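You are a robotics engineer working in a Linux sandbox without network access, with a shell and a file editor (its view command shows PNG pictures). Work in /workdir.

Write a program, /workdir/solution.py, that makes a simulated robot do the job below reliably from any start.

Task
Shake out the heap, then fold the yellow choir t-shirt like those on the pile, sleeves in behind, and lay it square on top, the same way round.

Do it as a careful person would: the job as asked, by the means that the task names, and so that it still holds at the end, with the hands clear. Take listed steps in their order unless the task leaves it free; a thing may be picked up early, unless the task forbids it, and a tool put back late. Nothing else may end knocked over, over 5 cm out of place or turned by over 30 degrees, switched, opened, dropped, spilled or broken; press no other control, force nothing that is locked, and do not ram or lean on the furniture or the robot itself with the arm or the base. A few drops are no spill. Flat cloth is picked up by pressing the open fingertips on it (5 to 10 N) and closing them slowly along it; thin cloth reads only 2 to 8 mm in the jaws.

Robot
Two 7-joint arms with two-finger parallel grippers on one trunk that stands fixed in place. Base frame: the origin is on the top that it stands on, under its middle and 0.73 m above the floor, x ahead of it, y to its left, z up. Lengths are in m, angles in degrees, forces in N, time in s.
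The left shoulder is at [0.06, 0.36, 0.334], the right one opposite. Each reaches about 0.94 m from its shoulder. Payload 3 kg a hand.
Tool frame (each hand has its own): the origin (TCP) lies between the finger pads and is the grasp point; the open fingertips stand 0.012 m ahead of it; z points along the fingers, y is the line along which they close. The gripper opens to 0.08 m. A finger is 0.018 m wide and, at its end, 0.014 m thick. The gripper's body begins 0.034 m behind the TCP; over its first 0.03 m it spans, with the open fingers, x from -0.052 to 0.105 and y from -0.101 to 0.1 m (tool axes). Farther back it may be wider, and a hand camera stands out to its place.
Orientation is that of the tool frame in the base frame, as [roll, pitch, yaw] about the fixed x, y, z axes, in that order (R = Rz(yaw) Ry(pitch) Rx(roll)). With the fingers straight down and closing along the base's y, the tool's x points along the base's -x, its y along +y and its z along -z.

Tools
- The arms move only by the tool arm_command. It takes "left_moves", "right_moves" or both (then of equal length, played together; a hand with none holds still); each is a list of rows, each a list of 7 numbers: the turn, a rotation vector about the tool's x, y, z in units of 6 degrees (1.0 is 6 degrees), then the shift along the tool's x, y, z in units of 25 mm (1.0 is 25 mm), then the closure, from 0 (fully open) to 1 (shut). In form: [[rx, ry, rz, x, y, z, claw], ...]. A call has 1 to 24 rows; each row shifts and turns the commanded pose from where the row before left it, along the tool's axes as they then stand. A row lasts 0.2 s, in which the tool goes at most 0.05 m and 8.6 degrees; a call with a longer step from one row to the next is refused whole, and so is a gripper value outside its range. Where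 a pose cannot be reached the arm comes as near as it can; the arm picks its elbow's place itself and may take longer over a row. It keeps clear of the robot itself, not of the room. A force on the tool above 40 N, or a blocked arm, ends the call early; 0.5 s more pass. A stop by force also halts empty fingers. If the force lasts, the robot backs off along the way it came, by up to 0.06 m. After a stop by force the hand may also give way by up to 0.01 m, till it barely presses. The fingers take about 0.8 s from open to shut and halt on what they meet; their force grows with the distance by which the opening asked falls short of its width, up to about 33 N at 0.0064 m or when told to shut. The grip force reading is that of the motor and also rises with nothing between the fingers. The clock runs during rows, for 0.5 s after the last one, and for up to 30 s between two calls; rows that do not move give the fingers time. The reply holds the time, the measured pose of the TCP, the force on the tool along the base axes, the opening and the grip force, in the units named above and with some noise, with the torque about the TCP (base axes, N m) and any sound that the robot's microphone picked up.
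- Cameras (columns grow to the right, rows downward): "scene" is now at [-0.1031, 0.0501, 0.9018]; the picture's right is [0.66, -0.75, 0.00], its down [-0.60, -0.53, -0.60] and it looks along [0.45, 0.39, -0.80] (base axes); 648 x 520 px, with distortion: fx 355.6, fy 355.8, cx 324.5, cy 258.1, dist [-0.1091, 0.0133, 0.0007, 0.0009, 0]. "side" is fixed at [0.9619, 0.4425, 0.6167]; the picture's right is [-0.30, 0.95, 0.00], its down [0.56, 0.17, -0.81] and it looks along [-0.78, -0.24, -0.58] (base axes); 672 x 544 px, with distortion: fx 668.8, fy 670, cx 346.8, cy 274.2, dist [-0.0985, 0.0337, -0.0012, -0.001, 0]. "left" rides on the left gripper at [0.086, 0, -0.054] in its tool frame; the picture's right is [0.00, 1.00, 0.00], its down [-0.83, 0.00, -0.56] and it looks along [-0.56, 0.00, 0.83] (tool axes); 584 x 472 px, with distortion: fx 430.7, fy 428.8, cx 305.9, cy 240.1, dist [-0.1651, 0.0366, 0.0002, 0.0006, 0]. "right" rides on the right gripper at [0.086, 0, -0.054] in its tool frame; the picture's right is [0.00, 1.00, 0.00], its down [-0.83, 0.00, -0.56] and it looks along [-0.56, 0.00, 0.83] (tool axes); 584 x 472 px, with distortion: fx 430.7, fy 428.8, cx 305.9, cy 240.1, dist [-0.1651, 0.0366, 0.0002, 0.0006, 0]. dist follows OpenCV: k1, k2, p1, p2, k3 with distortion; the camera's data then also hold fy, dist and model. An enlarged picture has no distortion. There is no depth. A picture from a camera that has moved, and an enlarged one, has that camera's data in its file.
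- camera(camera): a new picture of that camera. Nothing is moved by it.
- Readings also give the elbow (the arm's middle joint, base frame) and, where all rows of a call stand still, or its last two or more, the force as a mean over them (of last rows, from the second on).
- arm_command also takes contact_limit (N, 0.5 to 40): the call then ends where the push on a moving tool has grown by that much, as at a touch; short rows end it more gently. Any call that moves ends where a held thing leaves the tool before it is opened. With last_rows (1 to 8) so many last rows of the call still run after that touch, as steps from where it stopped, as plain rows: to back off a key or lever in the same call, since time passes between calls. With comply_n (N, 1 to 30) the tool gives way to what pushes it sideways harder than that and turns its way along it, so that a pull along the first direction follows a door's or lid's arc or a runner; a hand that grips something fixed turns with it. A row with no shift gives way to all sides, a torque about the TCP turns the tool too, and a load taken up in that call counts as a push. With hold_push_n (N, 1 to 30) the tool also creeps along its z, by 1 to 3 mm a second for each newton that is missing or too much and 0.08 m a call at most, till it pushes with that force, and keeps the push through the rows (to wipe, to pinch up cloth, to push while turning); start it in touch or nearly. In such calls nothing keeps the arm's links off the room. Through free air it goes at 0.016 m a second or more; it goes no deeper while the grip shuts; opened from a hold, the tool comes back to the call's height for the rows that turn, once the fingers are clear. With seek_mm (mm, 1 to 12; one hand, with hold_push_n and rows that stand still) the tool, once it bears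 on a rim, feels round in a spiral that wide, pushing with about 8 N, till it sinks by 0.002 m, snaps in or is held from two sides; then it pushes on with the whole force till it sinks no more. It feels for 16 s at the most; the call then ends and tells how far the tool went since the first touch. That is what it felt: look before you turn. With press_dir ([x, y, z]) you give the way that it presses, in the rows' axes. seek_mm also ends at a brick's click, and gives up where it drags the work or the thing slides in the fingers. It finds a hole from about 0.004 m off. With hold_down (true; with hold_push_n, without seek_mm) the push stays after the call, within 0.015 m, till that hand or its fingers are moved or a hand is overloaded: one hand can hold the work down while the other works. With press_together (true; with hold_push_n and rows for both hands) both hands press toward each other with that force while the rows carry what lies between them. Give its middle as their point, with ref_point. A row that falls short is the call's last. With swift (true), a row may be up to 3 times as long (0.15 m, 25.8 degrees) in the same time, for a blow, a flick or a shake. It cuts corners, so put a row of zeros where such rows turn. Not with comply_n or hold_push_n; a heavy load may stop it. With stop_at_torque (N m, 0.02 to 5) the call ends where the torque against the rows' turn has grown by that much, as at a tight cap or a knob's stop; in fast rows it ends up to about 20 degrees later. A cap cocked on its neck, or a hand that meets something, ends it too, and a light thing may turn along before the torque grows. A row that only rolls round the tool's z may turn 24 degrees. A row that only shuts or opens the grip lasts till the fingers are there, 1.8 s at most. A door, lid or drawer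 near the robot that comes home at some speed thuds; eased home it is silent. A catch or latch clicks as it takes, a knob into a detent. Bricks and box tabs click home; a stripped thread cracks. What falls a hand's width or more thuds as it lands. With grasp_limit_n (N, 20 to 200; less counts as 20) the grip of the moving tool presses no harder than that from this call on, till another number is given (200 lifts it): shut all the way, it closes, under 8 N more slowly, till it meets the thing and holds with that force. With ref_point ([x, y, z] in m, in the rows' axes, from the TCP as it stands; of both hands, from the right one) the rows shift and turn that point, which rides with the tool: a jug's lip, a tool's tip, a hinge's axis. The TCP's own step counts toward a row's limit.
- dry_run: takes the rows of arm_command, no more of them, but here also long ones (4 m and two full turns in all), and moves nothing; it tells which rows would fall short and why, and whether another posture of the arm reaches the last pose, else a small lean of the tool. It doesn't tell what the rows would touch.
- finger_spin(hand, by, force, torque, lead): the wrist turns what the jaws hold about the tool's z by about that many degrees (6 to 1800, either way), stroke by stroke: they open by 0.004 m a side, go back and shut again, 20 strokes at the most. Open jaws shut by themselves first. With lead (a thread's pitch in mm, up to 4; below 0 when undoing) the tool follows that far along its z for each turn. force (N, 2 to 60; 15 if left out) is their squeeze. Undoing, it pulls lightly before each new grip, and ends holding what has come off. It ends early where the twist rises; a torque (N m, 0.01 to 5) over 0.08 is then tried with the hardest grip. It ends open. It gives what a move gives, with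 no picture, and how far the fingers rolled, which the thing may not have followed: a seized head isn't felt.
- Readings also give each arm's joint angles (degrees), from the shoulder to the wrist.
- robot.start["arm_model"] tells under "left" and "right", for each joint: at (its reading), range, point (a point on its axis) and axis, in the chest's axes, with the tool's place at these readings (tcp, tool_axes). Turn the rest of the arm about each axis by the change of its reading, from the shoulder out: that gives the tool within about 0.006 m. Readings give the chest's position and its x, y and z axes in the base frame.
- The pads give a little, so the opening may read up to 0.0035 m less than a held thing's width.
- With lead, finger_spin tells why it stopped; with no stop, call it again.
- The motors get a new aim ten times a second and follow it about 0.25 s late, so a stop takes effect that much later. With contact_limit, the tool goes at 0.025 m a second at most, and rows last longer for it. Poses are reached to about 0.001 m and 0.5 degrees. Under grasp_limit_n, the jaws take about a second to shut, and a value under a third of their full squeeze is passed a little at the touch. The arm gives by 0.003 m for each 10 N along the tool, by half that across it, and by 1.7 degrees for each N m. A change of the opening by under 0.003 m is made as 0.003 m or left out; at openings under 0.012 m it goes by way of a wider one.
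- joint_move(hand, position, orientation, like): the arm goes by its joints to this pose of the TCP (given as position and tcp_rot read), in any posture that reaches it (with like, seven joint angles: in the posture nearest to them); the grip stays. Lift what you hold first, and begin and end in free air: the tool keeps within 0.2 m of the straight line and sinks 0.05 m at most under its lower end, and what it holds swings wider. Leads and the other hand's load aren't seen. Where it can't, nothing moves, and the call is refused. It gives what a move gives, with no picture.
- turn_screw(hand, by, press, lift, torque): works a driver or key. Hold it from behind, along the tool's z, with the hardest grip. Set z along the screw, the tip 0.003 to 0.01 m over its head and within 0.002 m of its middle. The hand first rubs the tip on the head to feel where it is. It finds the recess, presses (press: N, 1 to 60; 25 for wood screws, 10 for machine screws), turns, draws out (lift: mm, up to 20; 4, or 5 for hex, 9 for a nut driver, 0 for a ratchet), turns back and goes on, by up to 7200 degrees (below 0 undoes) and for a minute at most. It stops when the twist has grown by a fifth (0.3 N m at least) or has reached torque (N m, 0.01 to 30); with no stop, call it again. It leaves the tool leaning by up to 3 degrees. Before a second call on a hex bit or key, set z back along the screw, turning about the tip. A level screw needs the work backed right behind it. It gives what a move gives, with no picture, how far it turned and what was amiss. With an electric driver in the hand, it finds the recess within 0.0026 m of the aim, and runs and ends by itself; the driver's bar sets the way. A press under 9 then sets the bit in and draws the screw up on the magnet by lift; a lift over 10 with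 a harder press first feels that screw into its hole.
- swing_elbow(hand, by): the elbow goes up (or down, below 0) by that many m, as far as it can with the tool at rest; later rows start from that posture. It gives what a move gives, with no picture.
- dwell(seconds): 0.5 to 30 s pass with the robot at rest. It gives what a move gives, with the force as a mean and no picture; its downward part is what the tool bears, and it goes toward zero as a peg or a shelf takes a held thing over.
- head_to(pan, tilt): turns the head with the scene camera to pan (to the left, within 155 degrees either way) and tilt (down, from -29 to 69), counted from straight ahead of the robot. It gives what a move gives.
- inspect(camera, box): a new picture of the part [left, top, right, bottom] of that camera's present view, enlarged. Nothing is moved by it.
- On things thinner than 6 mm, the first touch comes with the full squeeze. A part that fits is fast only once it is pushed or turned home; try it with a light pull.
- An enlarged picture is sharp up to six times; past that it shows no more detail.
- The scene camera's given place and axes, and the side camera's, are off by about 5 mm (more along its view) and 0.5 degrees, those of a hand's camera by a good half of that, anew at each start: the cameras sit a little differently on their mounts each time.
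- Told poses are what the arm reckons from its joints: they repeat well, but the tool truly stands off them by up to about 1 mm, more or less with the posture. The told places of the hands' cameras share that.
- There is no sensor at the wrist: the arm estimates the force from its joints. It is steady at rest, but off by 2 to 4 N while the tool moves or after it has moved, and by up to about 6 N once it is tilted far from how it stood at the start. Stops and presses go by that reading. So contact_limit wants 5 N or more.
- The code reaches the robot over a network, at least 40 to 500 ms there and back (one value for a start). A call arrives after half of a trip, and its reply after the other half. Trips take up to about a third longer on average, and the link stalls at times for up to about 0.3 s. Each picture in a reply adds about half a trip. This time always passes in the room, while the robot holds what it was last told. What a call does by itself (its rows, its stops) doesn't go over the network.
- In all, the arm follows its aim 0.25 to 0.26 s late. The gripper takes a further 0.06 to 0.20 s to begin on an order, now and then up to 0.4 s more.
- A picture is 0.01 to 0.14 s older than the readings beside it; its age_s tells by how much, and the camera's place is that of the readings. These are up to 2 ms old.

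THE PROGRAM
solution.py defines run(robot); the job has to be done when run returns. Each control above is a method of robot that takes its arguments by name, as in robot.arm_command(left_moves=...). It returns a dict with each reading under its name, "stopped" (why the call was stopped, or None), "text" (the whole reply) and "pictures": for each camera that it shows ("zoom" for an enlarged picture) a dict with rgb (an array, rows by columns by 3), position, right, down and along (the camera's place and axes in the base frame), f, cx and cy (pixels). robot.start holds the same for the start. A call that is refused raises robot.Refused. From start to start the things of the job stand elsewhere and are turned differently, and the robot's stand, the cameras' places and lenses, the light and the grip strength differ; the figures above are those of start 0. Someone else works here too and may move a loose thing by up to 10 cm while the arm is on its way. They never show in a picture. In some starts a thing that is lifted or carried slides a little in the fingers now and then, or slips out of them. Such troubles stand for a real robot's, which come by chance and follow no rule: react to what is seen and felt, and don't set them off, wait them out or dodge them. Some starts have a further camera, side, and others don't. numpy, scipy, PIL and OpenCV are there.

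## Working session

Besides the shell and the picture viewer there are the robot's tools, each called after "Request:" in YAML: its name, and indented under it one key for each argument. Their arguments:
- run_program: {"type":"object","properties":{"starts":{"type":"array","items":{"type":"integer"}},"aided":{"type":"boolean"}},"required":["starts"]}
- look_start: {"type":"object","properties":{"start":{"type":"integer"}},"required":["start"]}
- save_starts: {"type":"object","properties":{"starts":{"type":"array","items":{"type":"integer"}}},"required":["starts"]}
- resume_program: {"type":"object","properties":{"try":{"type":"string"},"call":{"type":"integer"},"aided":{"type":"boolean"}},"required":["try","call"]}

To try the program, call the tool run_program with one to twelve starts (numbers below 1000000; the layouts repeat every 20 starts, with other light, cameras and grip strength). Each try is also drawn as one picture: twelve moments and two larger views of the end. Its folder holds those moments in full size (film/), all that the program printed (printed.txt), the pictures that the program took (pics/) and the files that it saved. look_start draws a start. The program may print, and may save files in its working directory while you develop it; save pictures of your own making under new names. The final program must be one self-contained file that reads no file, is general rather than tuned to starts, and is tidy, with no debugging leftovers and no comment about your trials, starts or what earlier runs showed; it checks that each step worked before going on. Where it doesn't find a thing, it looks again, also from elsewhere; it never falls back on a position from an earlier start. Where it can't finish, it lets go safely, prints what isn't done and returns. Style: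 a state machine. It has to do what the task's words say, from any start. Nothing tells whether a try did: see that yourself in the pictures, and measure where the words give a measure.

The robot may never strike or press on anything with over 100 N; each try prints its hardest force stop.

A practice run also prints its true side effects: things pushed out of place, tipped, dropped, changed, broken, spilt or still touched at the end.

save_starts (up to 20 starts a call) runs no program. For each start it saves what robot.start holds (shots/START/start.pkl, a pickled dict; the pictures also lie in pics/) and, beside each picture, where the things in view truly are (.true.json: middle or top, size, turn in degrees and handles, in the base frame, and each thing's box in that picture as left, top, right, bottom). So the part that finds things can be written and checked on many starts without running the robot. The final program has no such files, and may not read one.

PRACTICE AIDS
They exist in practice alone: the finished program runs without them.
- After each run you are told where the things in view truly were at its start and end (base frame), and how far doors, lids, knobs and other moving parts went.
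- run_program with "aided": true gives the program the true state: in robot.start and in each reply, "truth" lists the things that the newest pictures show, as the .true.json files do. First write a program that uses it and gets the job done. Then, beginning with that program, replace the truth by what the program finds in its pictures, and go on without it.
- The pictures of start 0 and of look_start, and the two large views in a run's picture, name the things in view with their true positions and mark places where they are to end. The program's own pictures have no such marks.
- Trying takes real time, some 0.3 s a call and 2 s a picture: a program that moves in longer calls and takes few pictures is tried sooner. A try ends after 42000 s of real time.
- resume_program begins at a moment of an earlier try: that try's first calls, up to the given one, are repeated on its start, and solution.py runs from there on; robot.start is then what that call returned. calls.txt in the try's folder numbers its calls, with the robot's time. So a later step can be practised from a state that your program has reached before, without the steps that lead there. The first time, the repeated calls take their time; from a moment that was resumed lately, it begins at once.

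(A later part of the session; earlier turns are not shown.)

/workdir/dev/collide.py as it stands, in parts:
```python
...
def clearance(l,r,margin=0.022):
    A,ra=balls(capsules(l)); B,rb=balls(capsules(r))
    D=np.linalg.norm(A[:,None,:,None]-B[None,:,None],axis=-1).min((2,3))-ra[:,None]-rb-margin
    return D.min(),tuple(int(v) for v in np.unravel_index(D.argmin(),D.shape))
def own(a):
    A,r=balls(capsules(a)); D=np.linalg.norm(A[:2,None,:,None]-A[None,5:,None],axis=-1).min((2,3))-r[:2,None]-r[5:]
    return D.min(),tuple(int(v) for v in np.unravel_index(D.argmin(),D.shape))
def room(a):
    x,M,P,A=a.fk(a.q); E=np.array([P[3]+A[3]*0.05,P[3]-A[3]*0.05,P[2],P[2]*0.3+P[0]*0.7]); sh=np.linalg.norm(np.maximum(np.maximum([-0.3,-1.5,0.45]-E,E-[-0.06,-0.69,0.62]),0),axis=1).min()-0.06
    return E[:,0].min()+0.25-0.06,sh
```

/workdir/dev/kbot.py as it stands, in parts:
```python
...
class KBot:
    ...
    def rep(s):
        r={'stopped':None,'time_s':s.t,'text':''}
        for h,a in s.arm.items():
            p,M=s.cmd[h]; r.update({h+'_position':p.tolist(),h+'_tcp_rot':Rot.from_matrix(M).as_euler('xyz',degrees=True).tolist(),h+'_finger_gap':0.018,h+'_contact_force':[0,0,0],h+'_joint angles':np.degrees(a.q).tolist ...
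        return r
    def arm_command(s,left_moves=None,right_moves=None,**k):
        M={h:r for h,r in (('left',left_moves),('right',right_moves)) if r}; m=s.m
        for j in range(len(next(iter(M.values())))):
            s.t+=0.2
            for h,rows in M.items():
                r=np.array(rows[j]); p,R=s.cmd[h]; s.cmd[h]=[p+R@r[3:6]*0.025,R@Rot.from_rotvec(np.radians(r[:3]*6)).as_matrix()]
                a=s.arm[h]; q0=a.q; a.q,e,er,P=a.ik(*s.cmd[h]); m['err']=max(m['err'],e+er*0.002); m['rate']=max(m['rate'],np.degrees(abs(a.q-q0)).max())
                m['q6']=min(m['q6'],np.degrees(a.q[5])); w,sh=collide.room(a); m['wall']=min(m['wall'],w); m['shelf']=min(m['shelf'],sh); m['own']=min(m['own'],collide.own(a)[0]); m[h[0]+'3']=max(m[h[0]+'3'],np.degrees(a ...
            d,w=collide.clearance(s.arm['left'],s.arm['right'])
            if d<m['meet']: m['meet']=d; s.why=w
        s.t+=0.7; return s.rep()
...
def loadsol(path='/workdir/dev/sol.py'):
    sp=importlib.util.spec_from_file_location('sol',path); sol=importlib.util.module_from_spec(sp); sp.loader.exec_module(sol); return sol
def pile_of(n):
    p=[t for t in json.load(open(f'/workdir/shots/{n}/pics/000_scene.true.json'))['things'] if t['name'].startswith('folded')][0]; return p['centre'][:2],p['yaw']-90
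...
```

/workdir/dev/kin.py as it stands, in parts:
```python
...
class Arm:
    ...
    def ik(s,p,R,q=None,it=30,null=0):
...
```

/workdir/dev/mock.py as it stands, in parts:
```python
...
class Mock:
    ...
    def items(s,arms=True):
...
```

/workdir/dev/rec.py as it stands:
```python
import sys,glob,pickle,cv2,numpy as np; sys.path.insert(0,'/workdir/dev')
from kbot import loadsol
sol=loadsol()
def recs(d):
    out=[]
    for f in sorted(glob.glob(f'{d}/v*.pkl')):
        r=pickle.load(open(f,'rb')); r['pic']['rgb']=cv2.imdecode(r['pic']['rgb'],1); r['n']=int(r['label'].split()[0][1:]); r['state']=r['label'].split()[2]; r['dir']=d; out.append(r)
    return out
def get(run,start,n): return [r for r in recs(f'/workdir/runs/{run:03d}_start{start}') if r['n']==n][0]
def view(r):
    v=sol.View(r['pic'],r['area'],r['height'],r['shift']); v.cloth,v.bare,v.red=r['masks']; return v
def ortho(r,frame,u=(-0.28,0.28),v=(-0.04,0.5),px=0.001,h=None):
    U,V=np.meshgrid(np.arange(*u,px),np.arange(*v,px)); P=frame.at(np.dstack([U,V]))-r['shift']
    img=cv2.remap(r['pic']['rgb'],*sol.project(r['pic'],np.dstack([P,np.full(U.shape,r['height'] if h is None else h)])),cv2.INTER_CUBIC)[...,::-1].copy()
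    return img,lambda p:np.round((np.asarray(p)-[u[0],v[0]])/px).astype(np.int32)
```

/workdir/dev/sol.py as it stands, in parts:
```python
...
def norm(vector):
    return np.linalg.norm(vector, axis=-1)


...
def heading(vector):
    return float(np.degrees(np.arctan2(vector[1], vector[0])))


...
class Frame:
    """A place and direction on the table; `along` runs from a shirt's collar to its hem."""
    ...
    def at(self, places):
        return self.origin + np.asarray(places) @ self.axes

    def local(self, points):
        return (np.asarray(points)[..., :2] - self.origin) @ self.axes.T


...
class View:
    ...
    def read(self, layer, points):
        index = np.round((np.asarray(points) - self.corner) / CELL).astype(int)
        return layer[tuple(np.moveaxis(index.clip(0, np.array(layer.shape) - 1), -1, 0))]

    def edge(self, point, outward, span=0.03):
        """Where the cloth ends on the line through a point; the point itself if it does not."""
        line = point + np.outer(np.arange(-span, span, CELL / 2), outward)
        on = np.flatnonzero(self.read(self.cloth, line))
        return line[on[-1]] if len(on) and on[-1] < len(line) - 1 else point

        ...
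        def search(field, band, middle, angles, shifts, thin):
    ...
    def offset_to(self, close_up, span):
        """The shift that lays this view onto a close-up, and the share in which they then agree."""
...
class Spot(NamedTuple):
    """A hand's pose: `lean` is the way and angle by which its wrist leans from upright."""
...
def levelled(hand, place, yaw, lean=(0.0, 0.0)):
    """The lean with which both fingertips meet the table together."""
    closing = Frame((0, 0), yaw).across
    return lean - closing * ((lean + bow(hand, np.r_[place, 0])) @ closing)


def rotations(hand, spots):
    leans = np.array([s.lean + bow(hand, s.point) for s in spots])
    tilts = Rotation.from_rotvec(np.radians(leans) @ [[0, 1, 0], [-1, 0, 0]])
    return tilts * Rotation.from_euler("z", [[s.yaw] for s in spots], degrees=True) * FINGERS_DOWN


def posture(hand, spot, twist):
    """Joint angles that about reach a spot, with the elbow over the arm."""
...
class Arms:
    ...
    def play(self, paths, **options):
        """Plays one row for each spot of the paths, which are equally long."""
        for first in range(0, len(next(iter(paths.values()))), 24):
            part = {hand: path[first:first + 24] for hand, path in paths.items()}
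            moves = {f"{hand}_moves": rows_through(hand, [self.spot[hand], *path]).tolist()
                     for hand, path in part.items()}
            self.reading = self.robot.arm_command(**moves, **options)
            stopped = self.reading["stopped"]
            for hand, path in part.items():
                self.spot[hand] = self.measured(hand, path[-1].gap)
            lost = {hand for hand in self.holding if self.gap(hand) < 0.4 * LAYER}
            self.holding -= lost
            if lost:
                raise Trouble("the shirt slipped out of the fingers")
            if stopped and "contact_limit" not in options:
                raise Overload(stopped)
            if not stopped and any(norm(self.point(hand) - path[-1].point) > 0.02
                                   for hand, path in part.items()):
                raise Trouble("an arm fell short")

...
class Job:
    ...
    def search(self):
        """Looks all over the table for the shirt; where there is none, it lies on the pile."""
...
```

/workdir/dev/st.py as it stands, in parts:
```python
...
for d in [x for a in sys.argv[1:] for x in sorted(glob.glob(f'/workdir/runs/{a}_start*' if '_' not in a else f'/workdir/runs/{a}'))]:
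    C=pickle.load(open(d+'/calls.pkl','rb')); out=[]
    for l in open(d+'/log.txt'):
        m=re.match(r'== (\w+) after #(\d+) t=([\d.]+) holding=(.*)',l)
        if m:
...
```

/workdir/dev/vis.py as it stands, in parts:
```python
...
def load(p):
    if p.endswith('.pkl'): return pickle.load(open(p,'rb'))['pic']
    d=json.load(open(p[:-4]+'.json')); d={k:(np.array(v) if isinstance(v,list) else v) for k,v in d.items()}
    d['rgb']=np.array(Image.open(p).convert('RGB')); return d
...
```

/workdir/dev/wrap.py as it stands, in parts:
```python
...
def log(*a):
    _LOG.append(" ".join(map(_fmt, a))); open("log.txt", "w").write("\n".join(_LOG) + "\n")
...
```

View /workdir/dev/v.png

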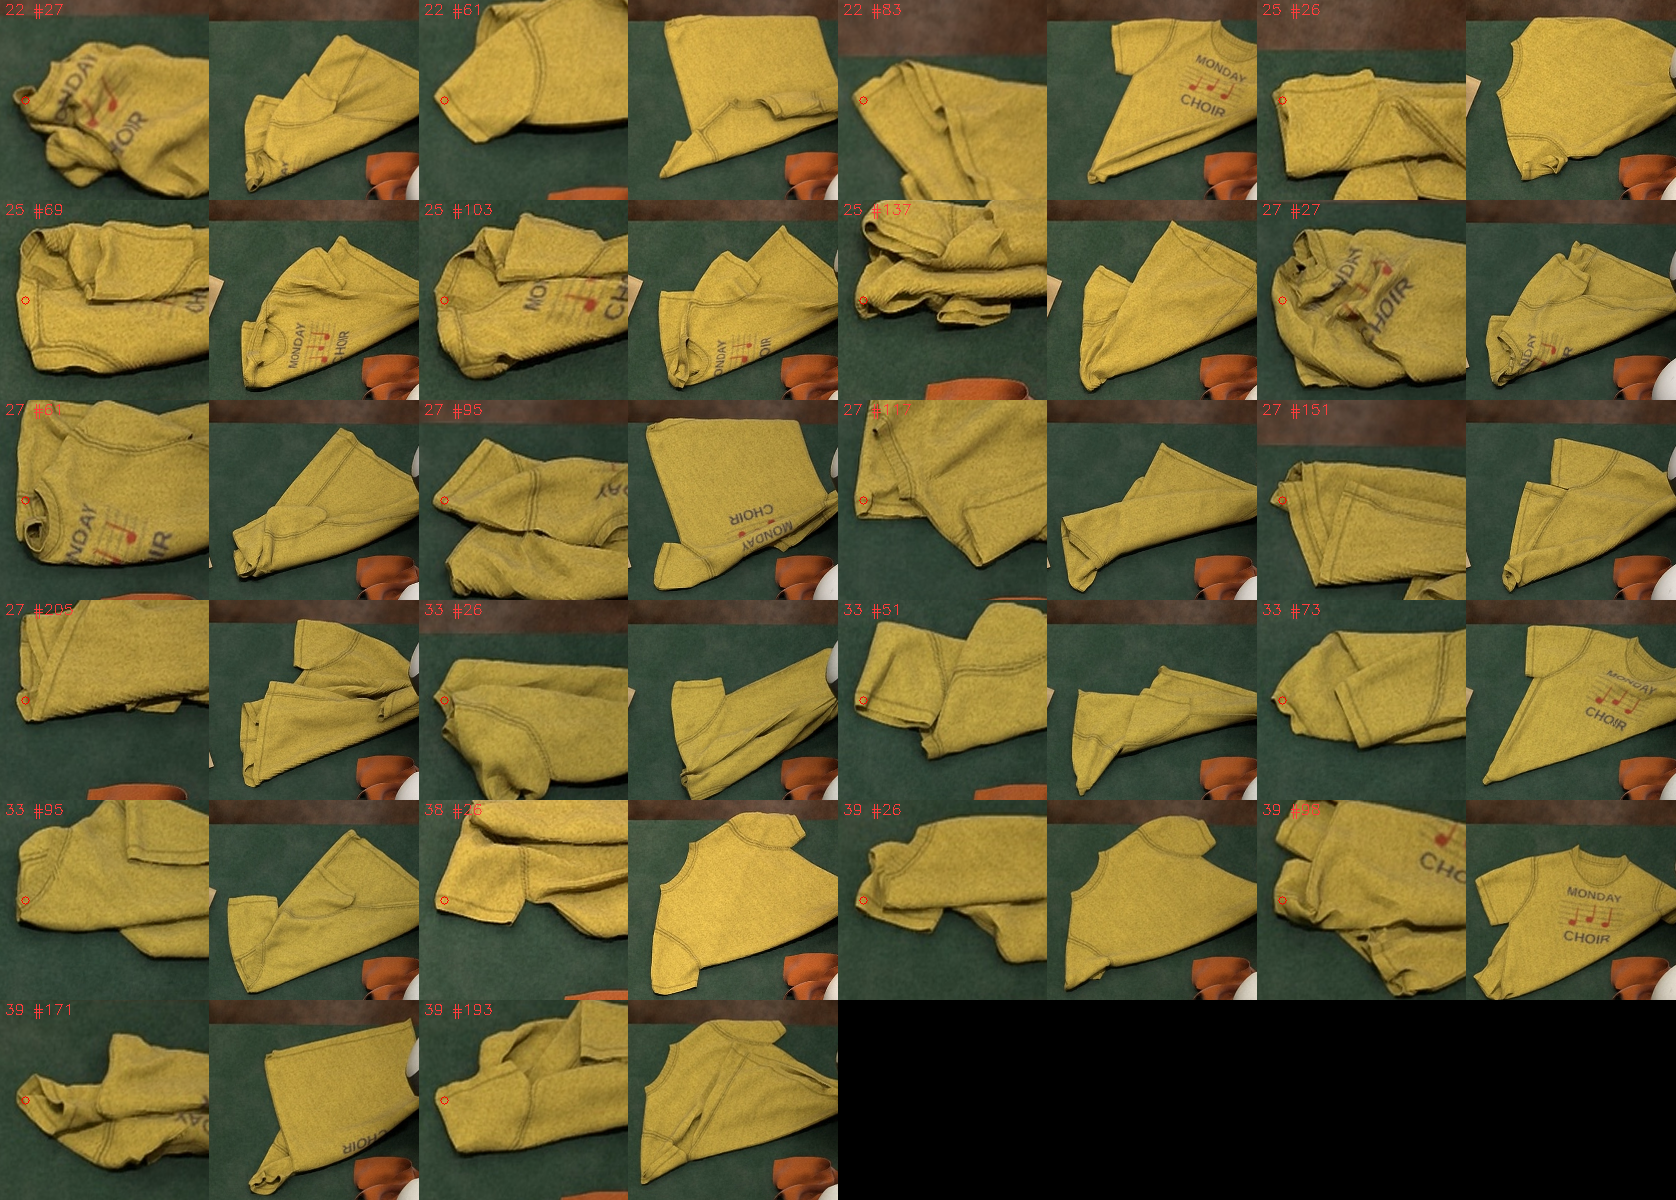

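```bash
cd /workdir/dev; cat > shifts.py <<'E'
import sys; sys.path.insert(0,'/workdir/dev')
from rec import *
for d in [x for a in sys.argv[1:] for x in sorted(glob.glob(f'/workdir/runs/{a}_start*'))]:
    R=recs(d); print('---',d[-11:]); wide=None; row={}
    for r in R:
        if r['area'][0][0]==0.06: wide=r; continue
        size=np.array(r['area'][1])-r['area'][0]
        if wide is None or abs(size[0]-0.128)>1e-3: continue
        v=view(wide); c=view(r); s,a=v.offset_to(c,0.03)
        row.setdefault(r['state'],[]).append(f"({(wide['shift']+s)[0]*1000:.0f},{(wide['shift']+s)[1]*1000:.0f})"+('?' if a<0.97 else ''))
    for k,v in row.items(): print(f'  {k:20s}',' '.join(v))
    print('  used',np.round(wide['shift']*1000))
E
python shifts.py 019
```

```text
--- 019_start22
  hang                 (2,14)
  take_second_corner   (2,14) (2,14) (2,14)
  choose_holds         (2,12)
  take_hem             (-2,18) (-2,14)
  take_shoulders       (2,14) (2,14)
  take_side            (2,10) (0,12) (2,14) (-4,12)
  halve                (0,14) (0,14)
  take_fold            (2,14) (4,4)
  used [ 2. 14.]
--- 019_start25
  hang                 (4,6) (8,-1)
  take_second_corner   (2,0) (5,1) (4,1) (-6,3)
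  take_shoulders       (5,-3) (1,1) (4,-3) (2,-1)
  take_hem             (3,3) (6,5) (6,1)
  choose_holds         (4,1) (4,-3) (2,1)
  take_side            (2,-3) (0,3) (2,1) (0,3)
  halve                (0,1) (6,3)
  used [4. 1.]
--- 019_start27
  hang                 (10,-6) (13,5)
  take_second_corner   (14,-8) (8,-11) (9,-11) (9,-6) (11,-12) (3,-6) (9,-10)
  choose_holds         (4,-5) (6,-10) (-1,-3) (3,-5)
  take_hem             (12,-11) (6,0) (9,-8) (7,-3) (9,-6)
  used [ 9. -6.]
--- 019_start33
  hang                 (10,4)
  take_second_corner   (10,6) (8,5) (8,5) (6,7)
  take_hem             (10,5) (10,3) (10,3)
  choose_holds         (10,7)
  take_side            (10,3) (10,5)
  halve                (14,7) (10,1) (16,7) (8,3)
  take_fold            (10,5) (12,-1)
  used [10.  5.]
--- 019_start38
  hang                 (2,4)
  take_second_corner   (8,8)
  take_shoulders       (3,0) (3,4)
  halve                (3,8) (3,2)
  take_fold            (3,6) (5,6)
  used [5. 6.]
--- 019_start39
  hang                 (6,-10) (8,-14) (11,-13)
  take_second_corner   (14,-10) (14,-6) (15,-12) (12,-14)
  take_shoulders       (10,-14) (8,-12) (3,-12) (13,-14) (13,-13) (11,-13)
  halve                (2,-12) (8,-10) (1,-10) (7,-8) (3,-13) (9,-11)
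  take_side            (9,-16) (13,-16) (13,-14) (9,-16)
  take_hem             (16,-12)
  used [ 13. -11.]
```

```bash
cd /workdir/dev; cat > halves.py <<'E'
import sys; sys.path.insert(0,'/workdir/dev')
from rec import *
F=sol.Frame
for d in [x for a in sys.argv[1:] for x in sorted(glob.glob(f'/workdir/runs/{a}_start*'))]:
    R=[r for r in recs(d) if r['area'][0][0]==0.06]
    for a,b in zip(R,R[1:]):
        if b['state']!='take_fold' or len(a['marks'])<2: 
            if b['state']!='take_fold': continue
        import re
        L=open(d+'/log.txt').read(); m=re.search(rf"== halve after #{a['n']} .*\n    pinch left (\[.*?\]).*\n    pinch right (\[.*?\])",L)
        if not m: print('no',d,a['n']); continue
        pl,pr=(np.array(eval(m[k])) for k in(1,2)); f=F((pl+pr)/2,sol.heading(pl-pr)-90); v=view(a)
        red=f.local(v.points[v.red]); red=red[np.abs(red-np.median(red,0)).max(1)<0.06]; c=red.mean(0)
        hem=[f.local(v.edge(f.at((u,0.21)),f.along,0.04))[1] for u in(-0.08,0,0.1)]; top=[f.local(v.edge(f.at((c[0]+u,-0.23)),-f.along,0.04))[1] for u in(-0.05,0.05)]
        w=view(b); red=w.points[w.red]; red=red[np.abs(red-np.median(red,0)).max(1)<0.06]; c2=red.mean(0); g=F(c2,0)
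        us=np.linspace(-0.1,0.08,7); e=[g.local(w.edge(g.at((u,0.085)),g.along,0.04))[1] for u in us]; k=np.polyfit(us,e,1); g=F(c2,-np.degrees(k[0]))
        cl=g.local(w.points[w.cloth]); t=cl[np.abs(cl[:,0])<0.085,1].min()
        print(d[-11:],a['n'],f'ang {f.angle:.1f} span {np.linalg.norm(pl-pr):.3f} notes',(c*1000).round(),'hem',(np.array(hem)*1000).round(),'top',(np.array(top)*1000).round(),f'=> d {k[1]*1000:.0f} ang {g.angle:.1f} top {t*1000:.0f} len {(k[1]-t)*1000:.0f} notes at',c2.round(3))
E
python halves.py 017 018 019
```

```text
/017_start0 1 ang -74.5 span 0.303 notes [  4. -80.] hem [210. 210. 208.] top [-228. -231.] => d 88 ang 1.2 top -147 len 235 notes at [ 0.416 -0.102]
018_start13 179 ang -80.4 span 0.277 notes [ 10. -80.] hem [212. 209. 208.] top [-228. -226.] => d 87 ang 2.5 top -150 len 237 notes at [ 0.418 -0.131]
/018_start4 150 ang -81.1 span 0.265 notes [  9. -66.] hem [208. 209. 216.] top [-216. -220.] => d 73 ang -0.5 top -158 len 231 notes at [ 0.433 -0.091]
019_start22 142 ang -85.5 span 0.270 notes [  6. -85.] hem [211. 206. 195.] top [-226. -224.] => d 92 ang -0.5 top -150 len 241 notes at [ 0.409 -0.093]
019_start25 205 ang -82.5 span 0.284 notes [ 16. -77.] hem [211. 212. 213.] top [-217. -222.] => d 94 ang -0.8 top -156 len 249 notes at [ 0.413 -0.136]
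019_start33 145 ang -83.6 span 0.277 notes [ 12. -65.] hem [202. 197. 196.] top [-210. -217.] => d 78 ang 2.2 top -161 len 239 notes at [ 0.424 -0.128]
019_start38 58 ang -77.5 span 0.291 notes [ 13. -77.] hem [202. 208. 208.] top [-213. -224.] => d 84 ang 3.1 top -152 len 236 notes at [ 0.421 -0.102]
019_start39 58 ang -74.9 span 0.295 notes [ 10. -71.] hem [203. 202. 200.] top [-206. -214.] => d 73 ang 3.1 top -149 len 222 notes at [ 0.433 -0.092]
019_start39 226 ang -70.9 span 0.294 notes [ 16. -69.] hem [194. 205. 218.] top [-212. -218.] => d 76 ang 1.4 top -156 len 232 notes at [ 0.447 -0.092]
```

```bash
cd /workdir/dev; cat > clr.py <<'E'
from kbot import *
import glob,re
b=KBot(0)
for d in [x for a in sys.argv[2:] for x in sorted(glob.glob(f'/workdir/runs/{a}_start*'))]:
    C=pickle.load(open(d+'/calls.pkl','rb')); st=[(int(m[2]),m[1]) for m in re.finditer(r'== (\w+) after #(\d+)',open(d+'/log.txt').read())]
    out=[]
    for n,name,k,r in C:
        if name!='arm_command': continue
        s=[x for j,x in st if j<n][-1]
        for h in('left','right'): b.arm[h].q=np.radians(r[h+'_joint angles'])
        c,w=collide.clearance(b.arm['left'],b.arm['right']); o=min(collide.own(a)[0] for a in b.arm.values())
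        if c<float(sys.argv[1]) or r['stopped'] and 'contact_limit' not in k: out.append(f"{s[:9]}#{n}:{c*1000:.0f}{w}own{o*1000:.0f}"+('!!' if r['stopped'] else ''))
    print(d[-11:],' '.join(out).replace(', ',','))
E
python clr.py 0.03 019 018 017
```

```text
019_start22 assess#111:15(5,6)own125 halve#143:15(5,6)own90 halve#147:24(5,6)own89 halve#148:23(5,6)own88 check#180:402(5,1)own118!!
019_start25 hang#15:29(6,5)own191 assess#56:7(5,6)own110 assess#174:16(5,6)own111 halve#206:3(5,6)own73 halve#210:8(5,6)own64 halve#211:8(5,6)own62
019_start27 
019_start33 halve#134:9(5,6)own81 halve#138:8(5,6)own67 halve#139:5(5,6)own66 halve#140:8(5,6)own67!! recover#141:6(5,6)own68 assess#142:-6(5,6)own63 halve#146:11(5,6)own81 halve#150:8(5,6)own67 halve#151:4(5,6)own66 take_fold#161:21(8,9)own100 take_fold#165:22(8,9)own110 take_fold#166:20(8,9)own110 stack#167:18(8,9)own179 stack#168:20(5,6)own230 stack#169:25(8,9)own267
019_start38 assess#55:23(5,6)own132 take_fold#74:30(8,9)own101 take_fold#79:28(8,9)own110 stack#80:29(8,9)own190
019_start39 assess#55:22(5,6)own133 assess#126:28(5,6)own123 halve#158:18(5,6)own94 halve#162:24(5,6)own87 halve#163:22(5,6)own87 halve#164:1(5,6)own56!! recover#165:1(5,6)own56 assess#223:11(5,6)own136 halve#227:25(5,6)own80 halve#231:25(5,6)own78 halve#232:25(5,6)own76!! halve#233:22(5,6)own78 halve#234:18(5,6)own81 halve#235:19(5,6)own79
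018_start13 halve#180:8(5,6)own81 halve#184:10(5,6)own77 halve#185:8(5,6)own76 take_fold#195:28(8,9)own98 take_fold#199:27(8,9)own110 take_fold#200:26(8,9)own110 stack#201:22(8,9)own180 stack#202:20(5,6)own230 stack#203:29(8,9)own272
018_start18 hang#15:30(6,5)own192
018_start19 
/018_start2 hang#60:29(6,5)own197 hang#119:203(5,5)own195!!
/018_start4 hang#101:29(6,5)own196 halve#151:9(5,6)own96 halve#155:22(5,6)own96 halve#156:18(5,6)own95
/018_start7 
/017_start0 take_fold#17:29(8,9)own101 take_fold#21:28(8,9)own109 take_fold#22:26(8,9)own108 stack#23:27(8,9)own184 stack#29:24(1,8)own237
```

```bash
cd /workdir/dev; cat kin.py | head -60; cat > tw.py <<'E'
from kbot import *
sol=loadsol(); b=KBot(0)
def solve(h,p,yaw,lean,tw):
    s=sol.Spot(np.array(p),yaw,np.array(lean,float),0); M=sol.rotations(h,[s])[0].as_matrix(); a=b.arm[h]
    a.q,e,er,_=a.ik(s.point,M,q=np.radians(sol.posture(h,s,tw)),it=80); return np.degrees(a.q[2]),e
for z,L,R in((0.017,(0.48,-0.208),(0.207,-0.238)),(0.25,(0.478,-0.19),(0.21,-0.232))):
  for lean in ((18,2),(18,-15),(18,15)):
    print('z',z,'lean',lean)
    for tr in (-40,-15,0,25):
        row=''
        for tl in (-90,-60,-30,0,30,60):
            q,e=solve('left',(*L,z),-173,lean,tl); r,_=solve('right',(*R,z),6,sol.levelled('right',np.array(R),6,np.array((5.,0))) if z<0.1 else (5,0),tr)
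            c,w=collide.clearance(b.arm['left'],b.arm['right']); row+=f' | l{q:4.0f} {c*1000:4.0f}{w[0]}{w[1]}'
        print(f' r{r:4.0f} own {collide.own(b.arm["right"])[0]*1000:.0f} wall {collide.room(b.arm["right"])[0]*1000:.0f}',row)
E
python tw.py
```

```text
import pickle, numpy as np
from scipy.spatial.transform import Rotation as Rot
S0=pickle.load(open('/workdir/shots/0/start.pkl','rb'))
def rod(a,t):
    x,y,z=a; c,s=np.cos(t),np.sin(t); C=1-c
    return np.array([[c+x*x*C,x*y*C-z*s,x*z*C+y*s],[y*x*C+z*s,c+y*y*C,y*z*C-x*s],[z*x*C-y*s,z*y*C+x*s,c+z*z*C]])
class Arm:
    def __init__(s,h,start=S0):
        m=start['arm_model'][h]; s.h=h
        s.q0=np.radians(m['at']); s.lim=np.radians(m['range'])
        s.pt=np.array(m['point'])+[0,0,0.334]; s.ax=np.array(m['axis'],float); s.ax/=np.linalg.norm(s.ax,axis=1)[:,None]
        s.tcp=np.array(m['tcp'])+[0,0,0.334]; s.R0=Rot.from_euler('xyz',start[h+'_tcp_rot'],degrees=True).as_matrix()
        s.q=s.q0.copy()
    def fk(s,q):
        R=np.eye(3); t=np.zeros(3); P=[];A=[]
        for i in range(7):
            P.append(R@s.pt[i]+t); A.append(R@s.ax[i])
            Ri=rod(s.ax[i],q[i]-s.q0[i]); t=t+R@(s.pt[i]-Ri@s.pt[i]); R=R@Ri
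        return R@s.tcp+t,R@s.R0,np.array(P),np.array(A)
    def ik(s,p,R,q=None,it=30,null=0):
        q=(s.q if q is None else q).copy()
        for k in range(it):
            x,M,P,A=s.fk(q); e=np.r_[p-x,0.3*Rot.from_matrix(R@M.T).as_rotvec()]; J=np.vstack([np.cross(A,x-P).T,0.3*A.T]); w=np.ones(7)
            if np.abs(e).max()<1e-4: break
            for _ in range(3):
                Jw=J*w; dq=w*(Jw.T@np.linalg.solve(Jw@Jw.T+1e-4*np.eye(6),e))
                bad=((q+dq>s.lim[:,1])|(q+dq<s.lim[:,0]))&(w>0.5)
                if not bad.any(): break
                w[bad]=0.01
            m=np.abs(dq).max()
            if m>0.1: dq*=0.1/m
            q=np.clip(q+dq,s.lim[:,0],s.lim[:,1])
        x,M,P,A=s.fk(q)
        return q,np.linalg.norm(p-x),np.degrees(Rot.from_matrix(R@M.T).magnitude()),P
z 0.017 lean (18, 2)
 r  44 own 56 wall 277  | l -30   -756 | l -22   -556 | l  -8    256 | l   9    656 | l  25   1456 | l  37   2256
 r  47 own 48 wall 278  | l -30   -756 | l -22   -556 | l  -8    256 | l   9    656 | l  25   1456 | l  37   2256
 r  48 own 45 wall 279  | l -30   -756 | l -22   -556 | l  -8    256 | l   9    656 | l  25   1456 | l  37   2256
 r  53 own 35 wall 282  | l -30   -756 | l -22   -556 | l  -8    256 | l   9    656 | l  25   1456 | l  37   2256
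z 0.017 lean (18, -15)
 r  44 own 56 wall 277  | l -45  -3456 | l -31  -2556 | l -14  -1656 | l   3   -556 | l  20    156 | l  38    956
 r  47 own 48 wall 278  | l -45  -3456 | l -31  -2556 | l -14  -1656 | l   3   -556 | l  20    156 | l  38    956
 r  48 own 45 wall 279  | l -45  -3456 | l -31  -2556 | l -14  -1656 | l   3   -556 | l  20    156 | l  38    956
 r  53 own 35 wall 282  | l -45  -3456 | l -31  -2556 | l -14  -1656 | l   3   -556 | l  20    156 | l  38    956
z 0.017 lean (18, 15)
 r  44 own 56 wall 277  | l -25    956 | l -15   1356 | l  -0   1356 | l  16   1856 | l  30   2756 | l  40   3756
 r  47 own 48 wall 278  | l -25    956 | l -15   1356 | l  -0   1356 | l  16   1856 | l  30   2756 | l  40   3756
 r  48 own 45 wall 279  | l -25    956 | l -15   1356 | l  -0   1356 | l  16   1856 | l  30   2756 | l  40   3756
 r  53 own 35 wall 282  | l -25    956 | l -15   1356 | l  -0   1356 | l  16   1856 | l  30   2756 | l  40   3756
z 0.25 lean (18, 2)
 r -27 own 74 wall 160  | l -48  -3656 | l -38  -2856 | l -19  -1456 | l   5   -156 | l  30   1056 | l  48   1856
 r -12 own 86 wall 126  | l -48  -3656 | l -38  -2856 | l -19  -1456 | l   5   -156 | l  30   1056 | l  48   1856
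 r  -3 own 85 wall 106  | l -48  -3656 | l -38  -2856 | l -19  -1456 | l   5   -156 | l  30   1056 | l  48   1856
 r  14 own 71 wall 75  | l -48  -3656 | l -38  -2856 | l -19  -1456 | l   5   -156 | l  30   1056 | l  48   1856
z 0.25 lean (18, -15)
 r -27 own 74 wall 160  | l -50  -6956 | l -40  -5956 | l -21  -4056 | l   2  -2356 | l  25   -756 | l  43    456
 r -12 own 86 wall 126  | l -50  -6956 | l -40  -5956 | l -21  -4056 | l   2  -2356 | l  25   -756 | l  43    456
 r  -3 own 85 wall 106  | l -50  -6956 | l -40  -5956 | l -21  -4056 | l   2  -2356 | l  25   -756 | l  43    456
 r  14 own 71 wall 75  | l -50  -6956 | l -40  -5956 | l -21  -4056 | l   2  -2356 | l  25   -756 | l  43    456
z 0.25 lean (18, 15)
 r -27 own 74 wall 160  | l -46  -1556 | l -37  -1056 | l -18    056 | l   8    756 | l  33   1456 | l  52   2256
 r -12 own 86 wall 126  | l -46  -1556 | l -37  -1056 | l -18    056 | l   8    756 | l  33   1456 | l  52   2256
 r  -3 own 85 wall 106  | l -46  -1556 | l -37  -1056 | l -18    056 | l   8    756 | l  33   1456 | l  52   2256
 r  14 own 71 wall 75  | l -46  -1556 | l -37  -1056 | l -18    056 | l   8    756 | l  33   1456 | l  52   2256
```

```bash
cd /workdir/dev; cat > pclear.py <<'E'
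from kbot import *
import glob,re
sol=loadsol()
G=lambda xs,ys,z:np.array([(x,y,z) for x in np.linspace(*xs,4) for y in np.linspace(*ys,9)])
def parts(gap):
    return dict(body=G((-0.025,0.025),(-0.1,0.1),-0.034),cam=G((0.06,0.105),(-0.025,0.025),-0.04),fing=np.vstack([G((-0.01,0.01),(-gap/2-w,gap/2+w),z) for z,w in((0.012,0.014),(-0.01,0.02),(-0.03,0.027))]))
def dist(pile,p,M,gap):
    out={}
    for k,P in parts(gap).items():
        W=p+P@M.T; e=np.c_[np.abs(pile.local(W))-sol.PILE_HALF,W[:,2]-0.048]; out[k]=np.where(e.max(1)>0,np.linalg.norm(np.maximum(e,0),axis=1),e.max(1)).min()
    return out
if __name__=='__main__':
  for d in [x for a in sys.argv[2:] for x in sorted(glob.glob(f'/workdir/runs/{a}_start*'))]:
    C=pickle.load(open(d+'/calls.pkl','rb')); st=[(int(m[2]),m[1]) for m in re.finditer(r'== (\w+) after #(\d+)',open(d+'/log.txt').read())]; pile=sol.Frame(*pile_of(int(d.split('start')[-1])%20)); out=[]
    for n,name,k,r in C:
        if name!='arm_command': continue
        s=[x for j,x in st if j<n][-1]
        for h in('left','right'):
            if h+'_moves' not in k or s in('stack','pat','check'): continue
            D=dist(pile,np.array(r[h+'_position']),Rot.from_euler('xyz',r[h+'_tcp_rot'],degrees=True).as_matrix(),r[h+'_finger_gap']); w=min(D,key=D.get)
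            if D[w]<float(sys.argv[1]): out.append(f"{s[:12]}#{n}{h[0]}:{w}{D[w]*1000:.0f}")
    print(d[-11:],' '.join(out))
E
python pclear.py 0.02 019 018 017 016 015
```

```text
019_start22 take_side#119l:cam16 take_side#120l:cam16 recover#181l:fing12
019_start25 take_shoulde#48l:body15 take_shoulde#49l:body15 lay_by_shoul#54l:body18 lay_by_shoul#55l:body18 lay_by_side#88l:cam19 lay_by_side#89l:cam18 choose_holds#117l:cam20 lay_by_side#122l:cam19 lay_by_side#123l:cam19 lay_by_shoul#173l:body20 take_side#196l:cam10 take_side#197l:cam9
019_start27 take_hem#89r:body3 take_hem#90r:body2 take_hem#145r:fing-11 take_hem#146r:fing0 take_hem#225r:body3 take_hem#226r:body1
019_start33 take_hem#67r:body9 take_hem#68r:body7
019_start38 hang#20r:body3 hang#21r:body2 take_shoulde#47l:body8 take_shoulde#48l:body11
019_start39 hang#20r:body15 hang#21r:body15 take_shoulde#47l:body15 take_shoulde#48l:body17 take_side#134l:cam14 take_side#135l:cam13 take_shoulde#215l:body1 take_shoulde#216l:body2
018_start13 take_hem#42r:body2 take_hem#43r:body1 take_hem#45r:body4 take_hem#46r:body2 lay#126l:cam19 lay#127l:cam19 take_side#170l:cam14 take_side#171l:cam13
018_start18 hang#20r:body4 hang#21r:body4 take_side#69l:cam9 take_side#70l:cam7 lay#107l:cam20 lay#108l:cam19 lay#175l:cam20 lay#176l:cam20 lay#209l:cam20 lay#210l:cam19 lay#211l:cam19
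018_start19 hang#20r:body3 hang#21r:body1 lay#79l:cam20 lay#80l:cam18 take_side#103l:cam9 take_side#104l:cam6 take_hem#176r:body4 take_hem#177r:body1 take_hem#198r:body10 take_hem#199r:body9
/018_start2 
/018_start4 take_side#141l:cam8 take_side#142l:cam6 lay#145l:cam19 lay#146l:cam19
/018_start7 
/017_start0 Traceback (most recent call last):
  File "/workdir/dev/pclear.py", line 17, in <module>
    s=[x for j,x in st if j<n][-1]
      ~~~~~~~~~~~~~~~~~~~~~~~~^^^^
IndexError: list index out of range
```

```bash
cd /workdir/dev; python - <<'E'
import pickle,numpy as np
S=pickle.load(open('/workdir/shots/0/start.pkl','rb')); print(S['arm_model']['right']['range'])
for d,ns in (('019_start33',(138,139,140,141,150,151)),('019_start39',(162,163,231,232,235)),('019_start25',(210,211)),('019_start22',(147,148))):
    C=pickle.load(open(f'/workdir/runs/{d}/calls.pkl','rb'))
    for n,name,k,r in C:
        if n in ns: print(d[-2:],n,r['right_joint angles'],r['right_position'],r['right_tcp_rot'],r['right_contact_force'],r['right_ft_torque'],r['right_finger_gap'])
        if (d,n) in(('019_start39',232),('019_start33',140)): print(r['text'][:900]); print(np.round(k['right_moves'][:3],3).tolist())
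E
```

```text
[[-164.0, 164.0], [-99.0, 99.0], [-164.0, 164.0], [6.0, 174.0], [-164.0, 164.0], [-33.0, 179.0], [-209.0, 119.0]]
33 138 [31.5, 10.9, 3.5, 170.4, 28.1, 28.5, 0.1] [0.2085, -0.2393, 0.0196] [-179.9, -30.0, -173.2] [1.2, -0.2, -1.5] [0.05, 0.3, -0.07] 0.0339
33 139 [31.3, 11.6, 3.9, 170.3, 29.0, 27.9, -0.6] [0.2082, -0.2391, 0.0176] [179.9, -29.8, -173.3] [1.6, 0.2, 3.2] [0.0, 0.51, -0.05] 0.0042
33 140 [31.3, 11.6, 3.9, 170.2, 28.8, 28.0, -0.5] [0.2082, -0.2393, 0.0174] [179.9, -29.9, -173.3] [1.7, -0.4, 5.4] [0.09, 0.2, -0.23] 0.0042
time_s: 240.4
left_position: [0.4799, -0.2111, 0.0186]
left_tcp_rot: [179.6, 17.8, 6.5]
left_contact_force: [1.0, 0.9, 1.0]
left_ft_torque: [-0.1, 0.22, 0.1]
left_finger_gap: 0.0032
left_grasp_force: 3.6
left_joint angles: [35.9, 61.2, 20.5, 72.9, -3.9, 57.9, -123.3]
left_elbow: [0.2969, 0.1522, 0.4191]
right_position: [0.2082, -0.2393, 0.0174]
right_tcp_rot: [179.9, -29.9, -173.3]
right_contact_force: [1.7, -0.4, 5.4]
right_ft_torque: [0.09, 0.2, -0.23]
right_finger_gap: 0.0042
right_grasp_force: 3.2
right_joint angles: [31.3, 11.6, 3.9, 170.2, 28.8, 28.0, -0.5]
right_elbow: [0.18, -0.2797, 0.6272]
left joints allow a turn about the tool's z of: [100.0, -250.0]
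right joints allow a turn about the tool's z of: [130.0, -250.0]
chest position: [-0.0003, 0.0002, 0.334]
chest axes: [[1.0, -0.0001, 0.0001], [0.0001, 1.0, 0.0], [-0.0001, 0.0, 1.0]]
head pan, tilt: [0.0, 55.9]
stops so far: 1, 
[[0.424, 0.014, 0.118, 0.77, -0.006, -1.344, 1.0], [0.424, 0.015, 0.118, 0.771, -0.075, -1.342, 1.0], [0.424, 0.017, 0.118, 0.772, -0.144, -1.335, 1.0]]
33 141 [31.3, 11.6, 3.8, 170.1, 28.7, 28.1, -0.3] [0.2087, -0.2389, 0.0175] [180.0, -29.9, -173.3] [2.3, -0.5, 4.5] [0.14, 0.08, -0.22] 0.0346
33 150 [31.9, 10.5, 3.8, 170.7, 29.0, 28.6, -0.2] [0.206, -0.2379, 0.0207] [179.9, -29.9, -173.2] [1.4, 0.5, -0.8] [0.1, 0.26, -0.1] 0.032
33 151 [31.6, 11.5, 4.2, 170.4, 29.8, 28.1, -0.8] [0.2048, -0.2375, 0.0174] [179.8, -30.1, -173.3] [0.5, -0.2, 4.5] [0.18, 0.19, 0.0] 0.0054
39 162 [50.2, 10.5, -3.6, 170.2, 45.4, 22.8, -2.5] [0.2098, -0.2073, 0.0196] [180.0, -22.9, -176.5] [1.6, -0.7, -0.6] [0.15, 0.2, 0.07] 0.032
39 163 [50.0, 11.4, -2.9, 169.9, 46.6, 22.3, -3.1] [0.2096, -0.2069, 0.0169] [-179.9, -22.8, -176.7] [-0.1, 0.0, 8.0] [0.11, 0.18, 0.08] 0.0026
39 231 [30.4, 11.7, 3.3, 167.6, 12.8, 30.5, 1.9] [0.2258, -0.2374, 0.0206] [-179.9, -30.0, -160.8] [0.4, -0.6, -0.3] [0.04, 0.02, 0.09] 0.032
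39 232 [30.1, 12.4, 3.7, 167.8, 13.5, 29.2, 1.1] [0.2255, -0.2377, 0.0172] [179.8, -29.6, -160.7] [3.1, -2.4, 9.9] [0.16, 0.06, -0.19] 0.0034
time_s: 391.0
left_position: [0.5024, -0.1428, 0.0166]
left_tcp_rot: [179.9, 18.0, 18.8]
left_contact_force: [-0.9, -1.3, 1.3]
left_ft_torque: [-0.11, -0.02, 0.04]
left_finger_gap: 0.0022
left_grasp_force: 32.9
left_joint angles: [40.5, 51.5, 5.9, 88.1, 15.1, 49.7, -127.3]
left_elbow: [0.2809, 0.16, 0.4669]
right_position: [0.2255, -0.2377, 0.0172]
right_tcp_rot: [179.8, -29.6, -160.7]
right_contact_force: [3.1, -2.4, 9.9]
right_ft_torque: [0.16, 0.06, -0.19]
right_finger_gap: 0.0034
right_grasp_force: 6.1
right_joint angles: [30.1, 12.4, 3.7, 167.8, 13.5, 29.2, 1.1]
right_elbow: [0.1862, -0.2809, 0.625]
left joints allow a turn about the tool's z of: [110.0, -260.0]
right joints allow a turn about the tool's z of: [130.0, -260.0]
chest position: [-0.0, -0.0, 0.334]
chest axes: [[1.0, 0.0, 0.0], [0.0, 1.0, -0.0001], [0.0, 0.0001, 1.0]]
head pan, tilt: [0.0, 56.0]
stops so far: 2, the har
[[-0.02, -0.043, -0.005, -0.042, -0.0, -0.024, 0.575], [0.02, 0.043, 0.005, 0.042, -0.0, 0.024, 0.575], [-0.02, -0.043, -0.005, -0.042, -0.0, -0.024, 0.575]]
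39 235 [29.6, 12.2, 4.2, 167.8, 14.0, 28.0, 0.7] [0.2302, -0.2348, 0.0176] [179.4, -28.2, -160.6] [1.0, -1.0, 6.4] [0.0, 0.01, 0.06] 0.004
25 210 [27.0, 11.4, 0.3, 169.1, 19.7, 32.8, 0.3] [0.2184, -0.2634, 0.0218] [-179.7, -33.2, -172.8] [-1.9, 1.4, 1.8] [-0.3, -0.2, 0.26] 0.0336
25 211 [26.8, 12.4, 0.8, 169.1, 20.6, 31.8, -0.4] [0.2164, -0.2636, 0.0178] [-179.8, -33.2, -172.8] [-1.1, 1.7, 6.5] [-0.29, -0.19, 0.09] 0.0021
22 147 [51.3, 10.6, -5.1, 169.8, 44.8, 22.8, -3.0] [0.2145, -0.2063, 0.02] [179.8, -22.5, -175.6] [2.4, -1.6, 1.4] [-0.28, 0.27, 0.12] 0.0339
22 148 [51.1, 11.5, -4.2, 169.6, 46.3, 22.2, -4.1] [0.2134, -0.2056, 0.0172] [179.7, -22.3, -175.5] [1.3, -2.5, 6.1] [-0.16, 0.04, 0.1] 0.0048
```

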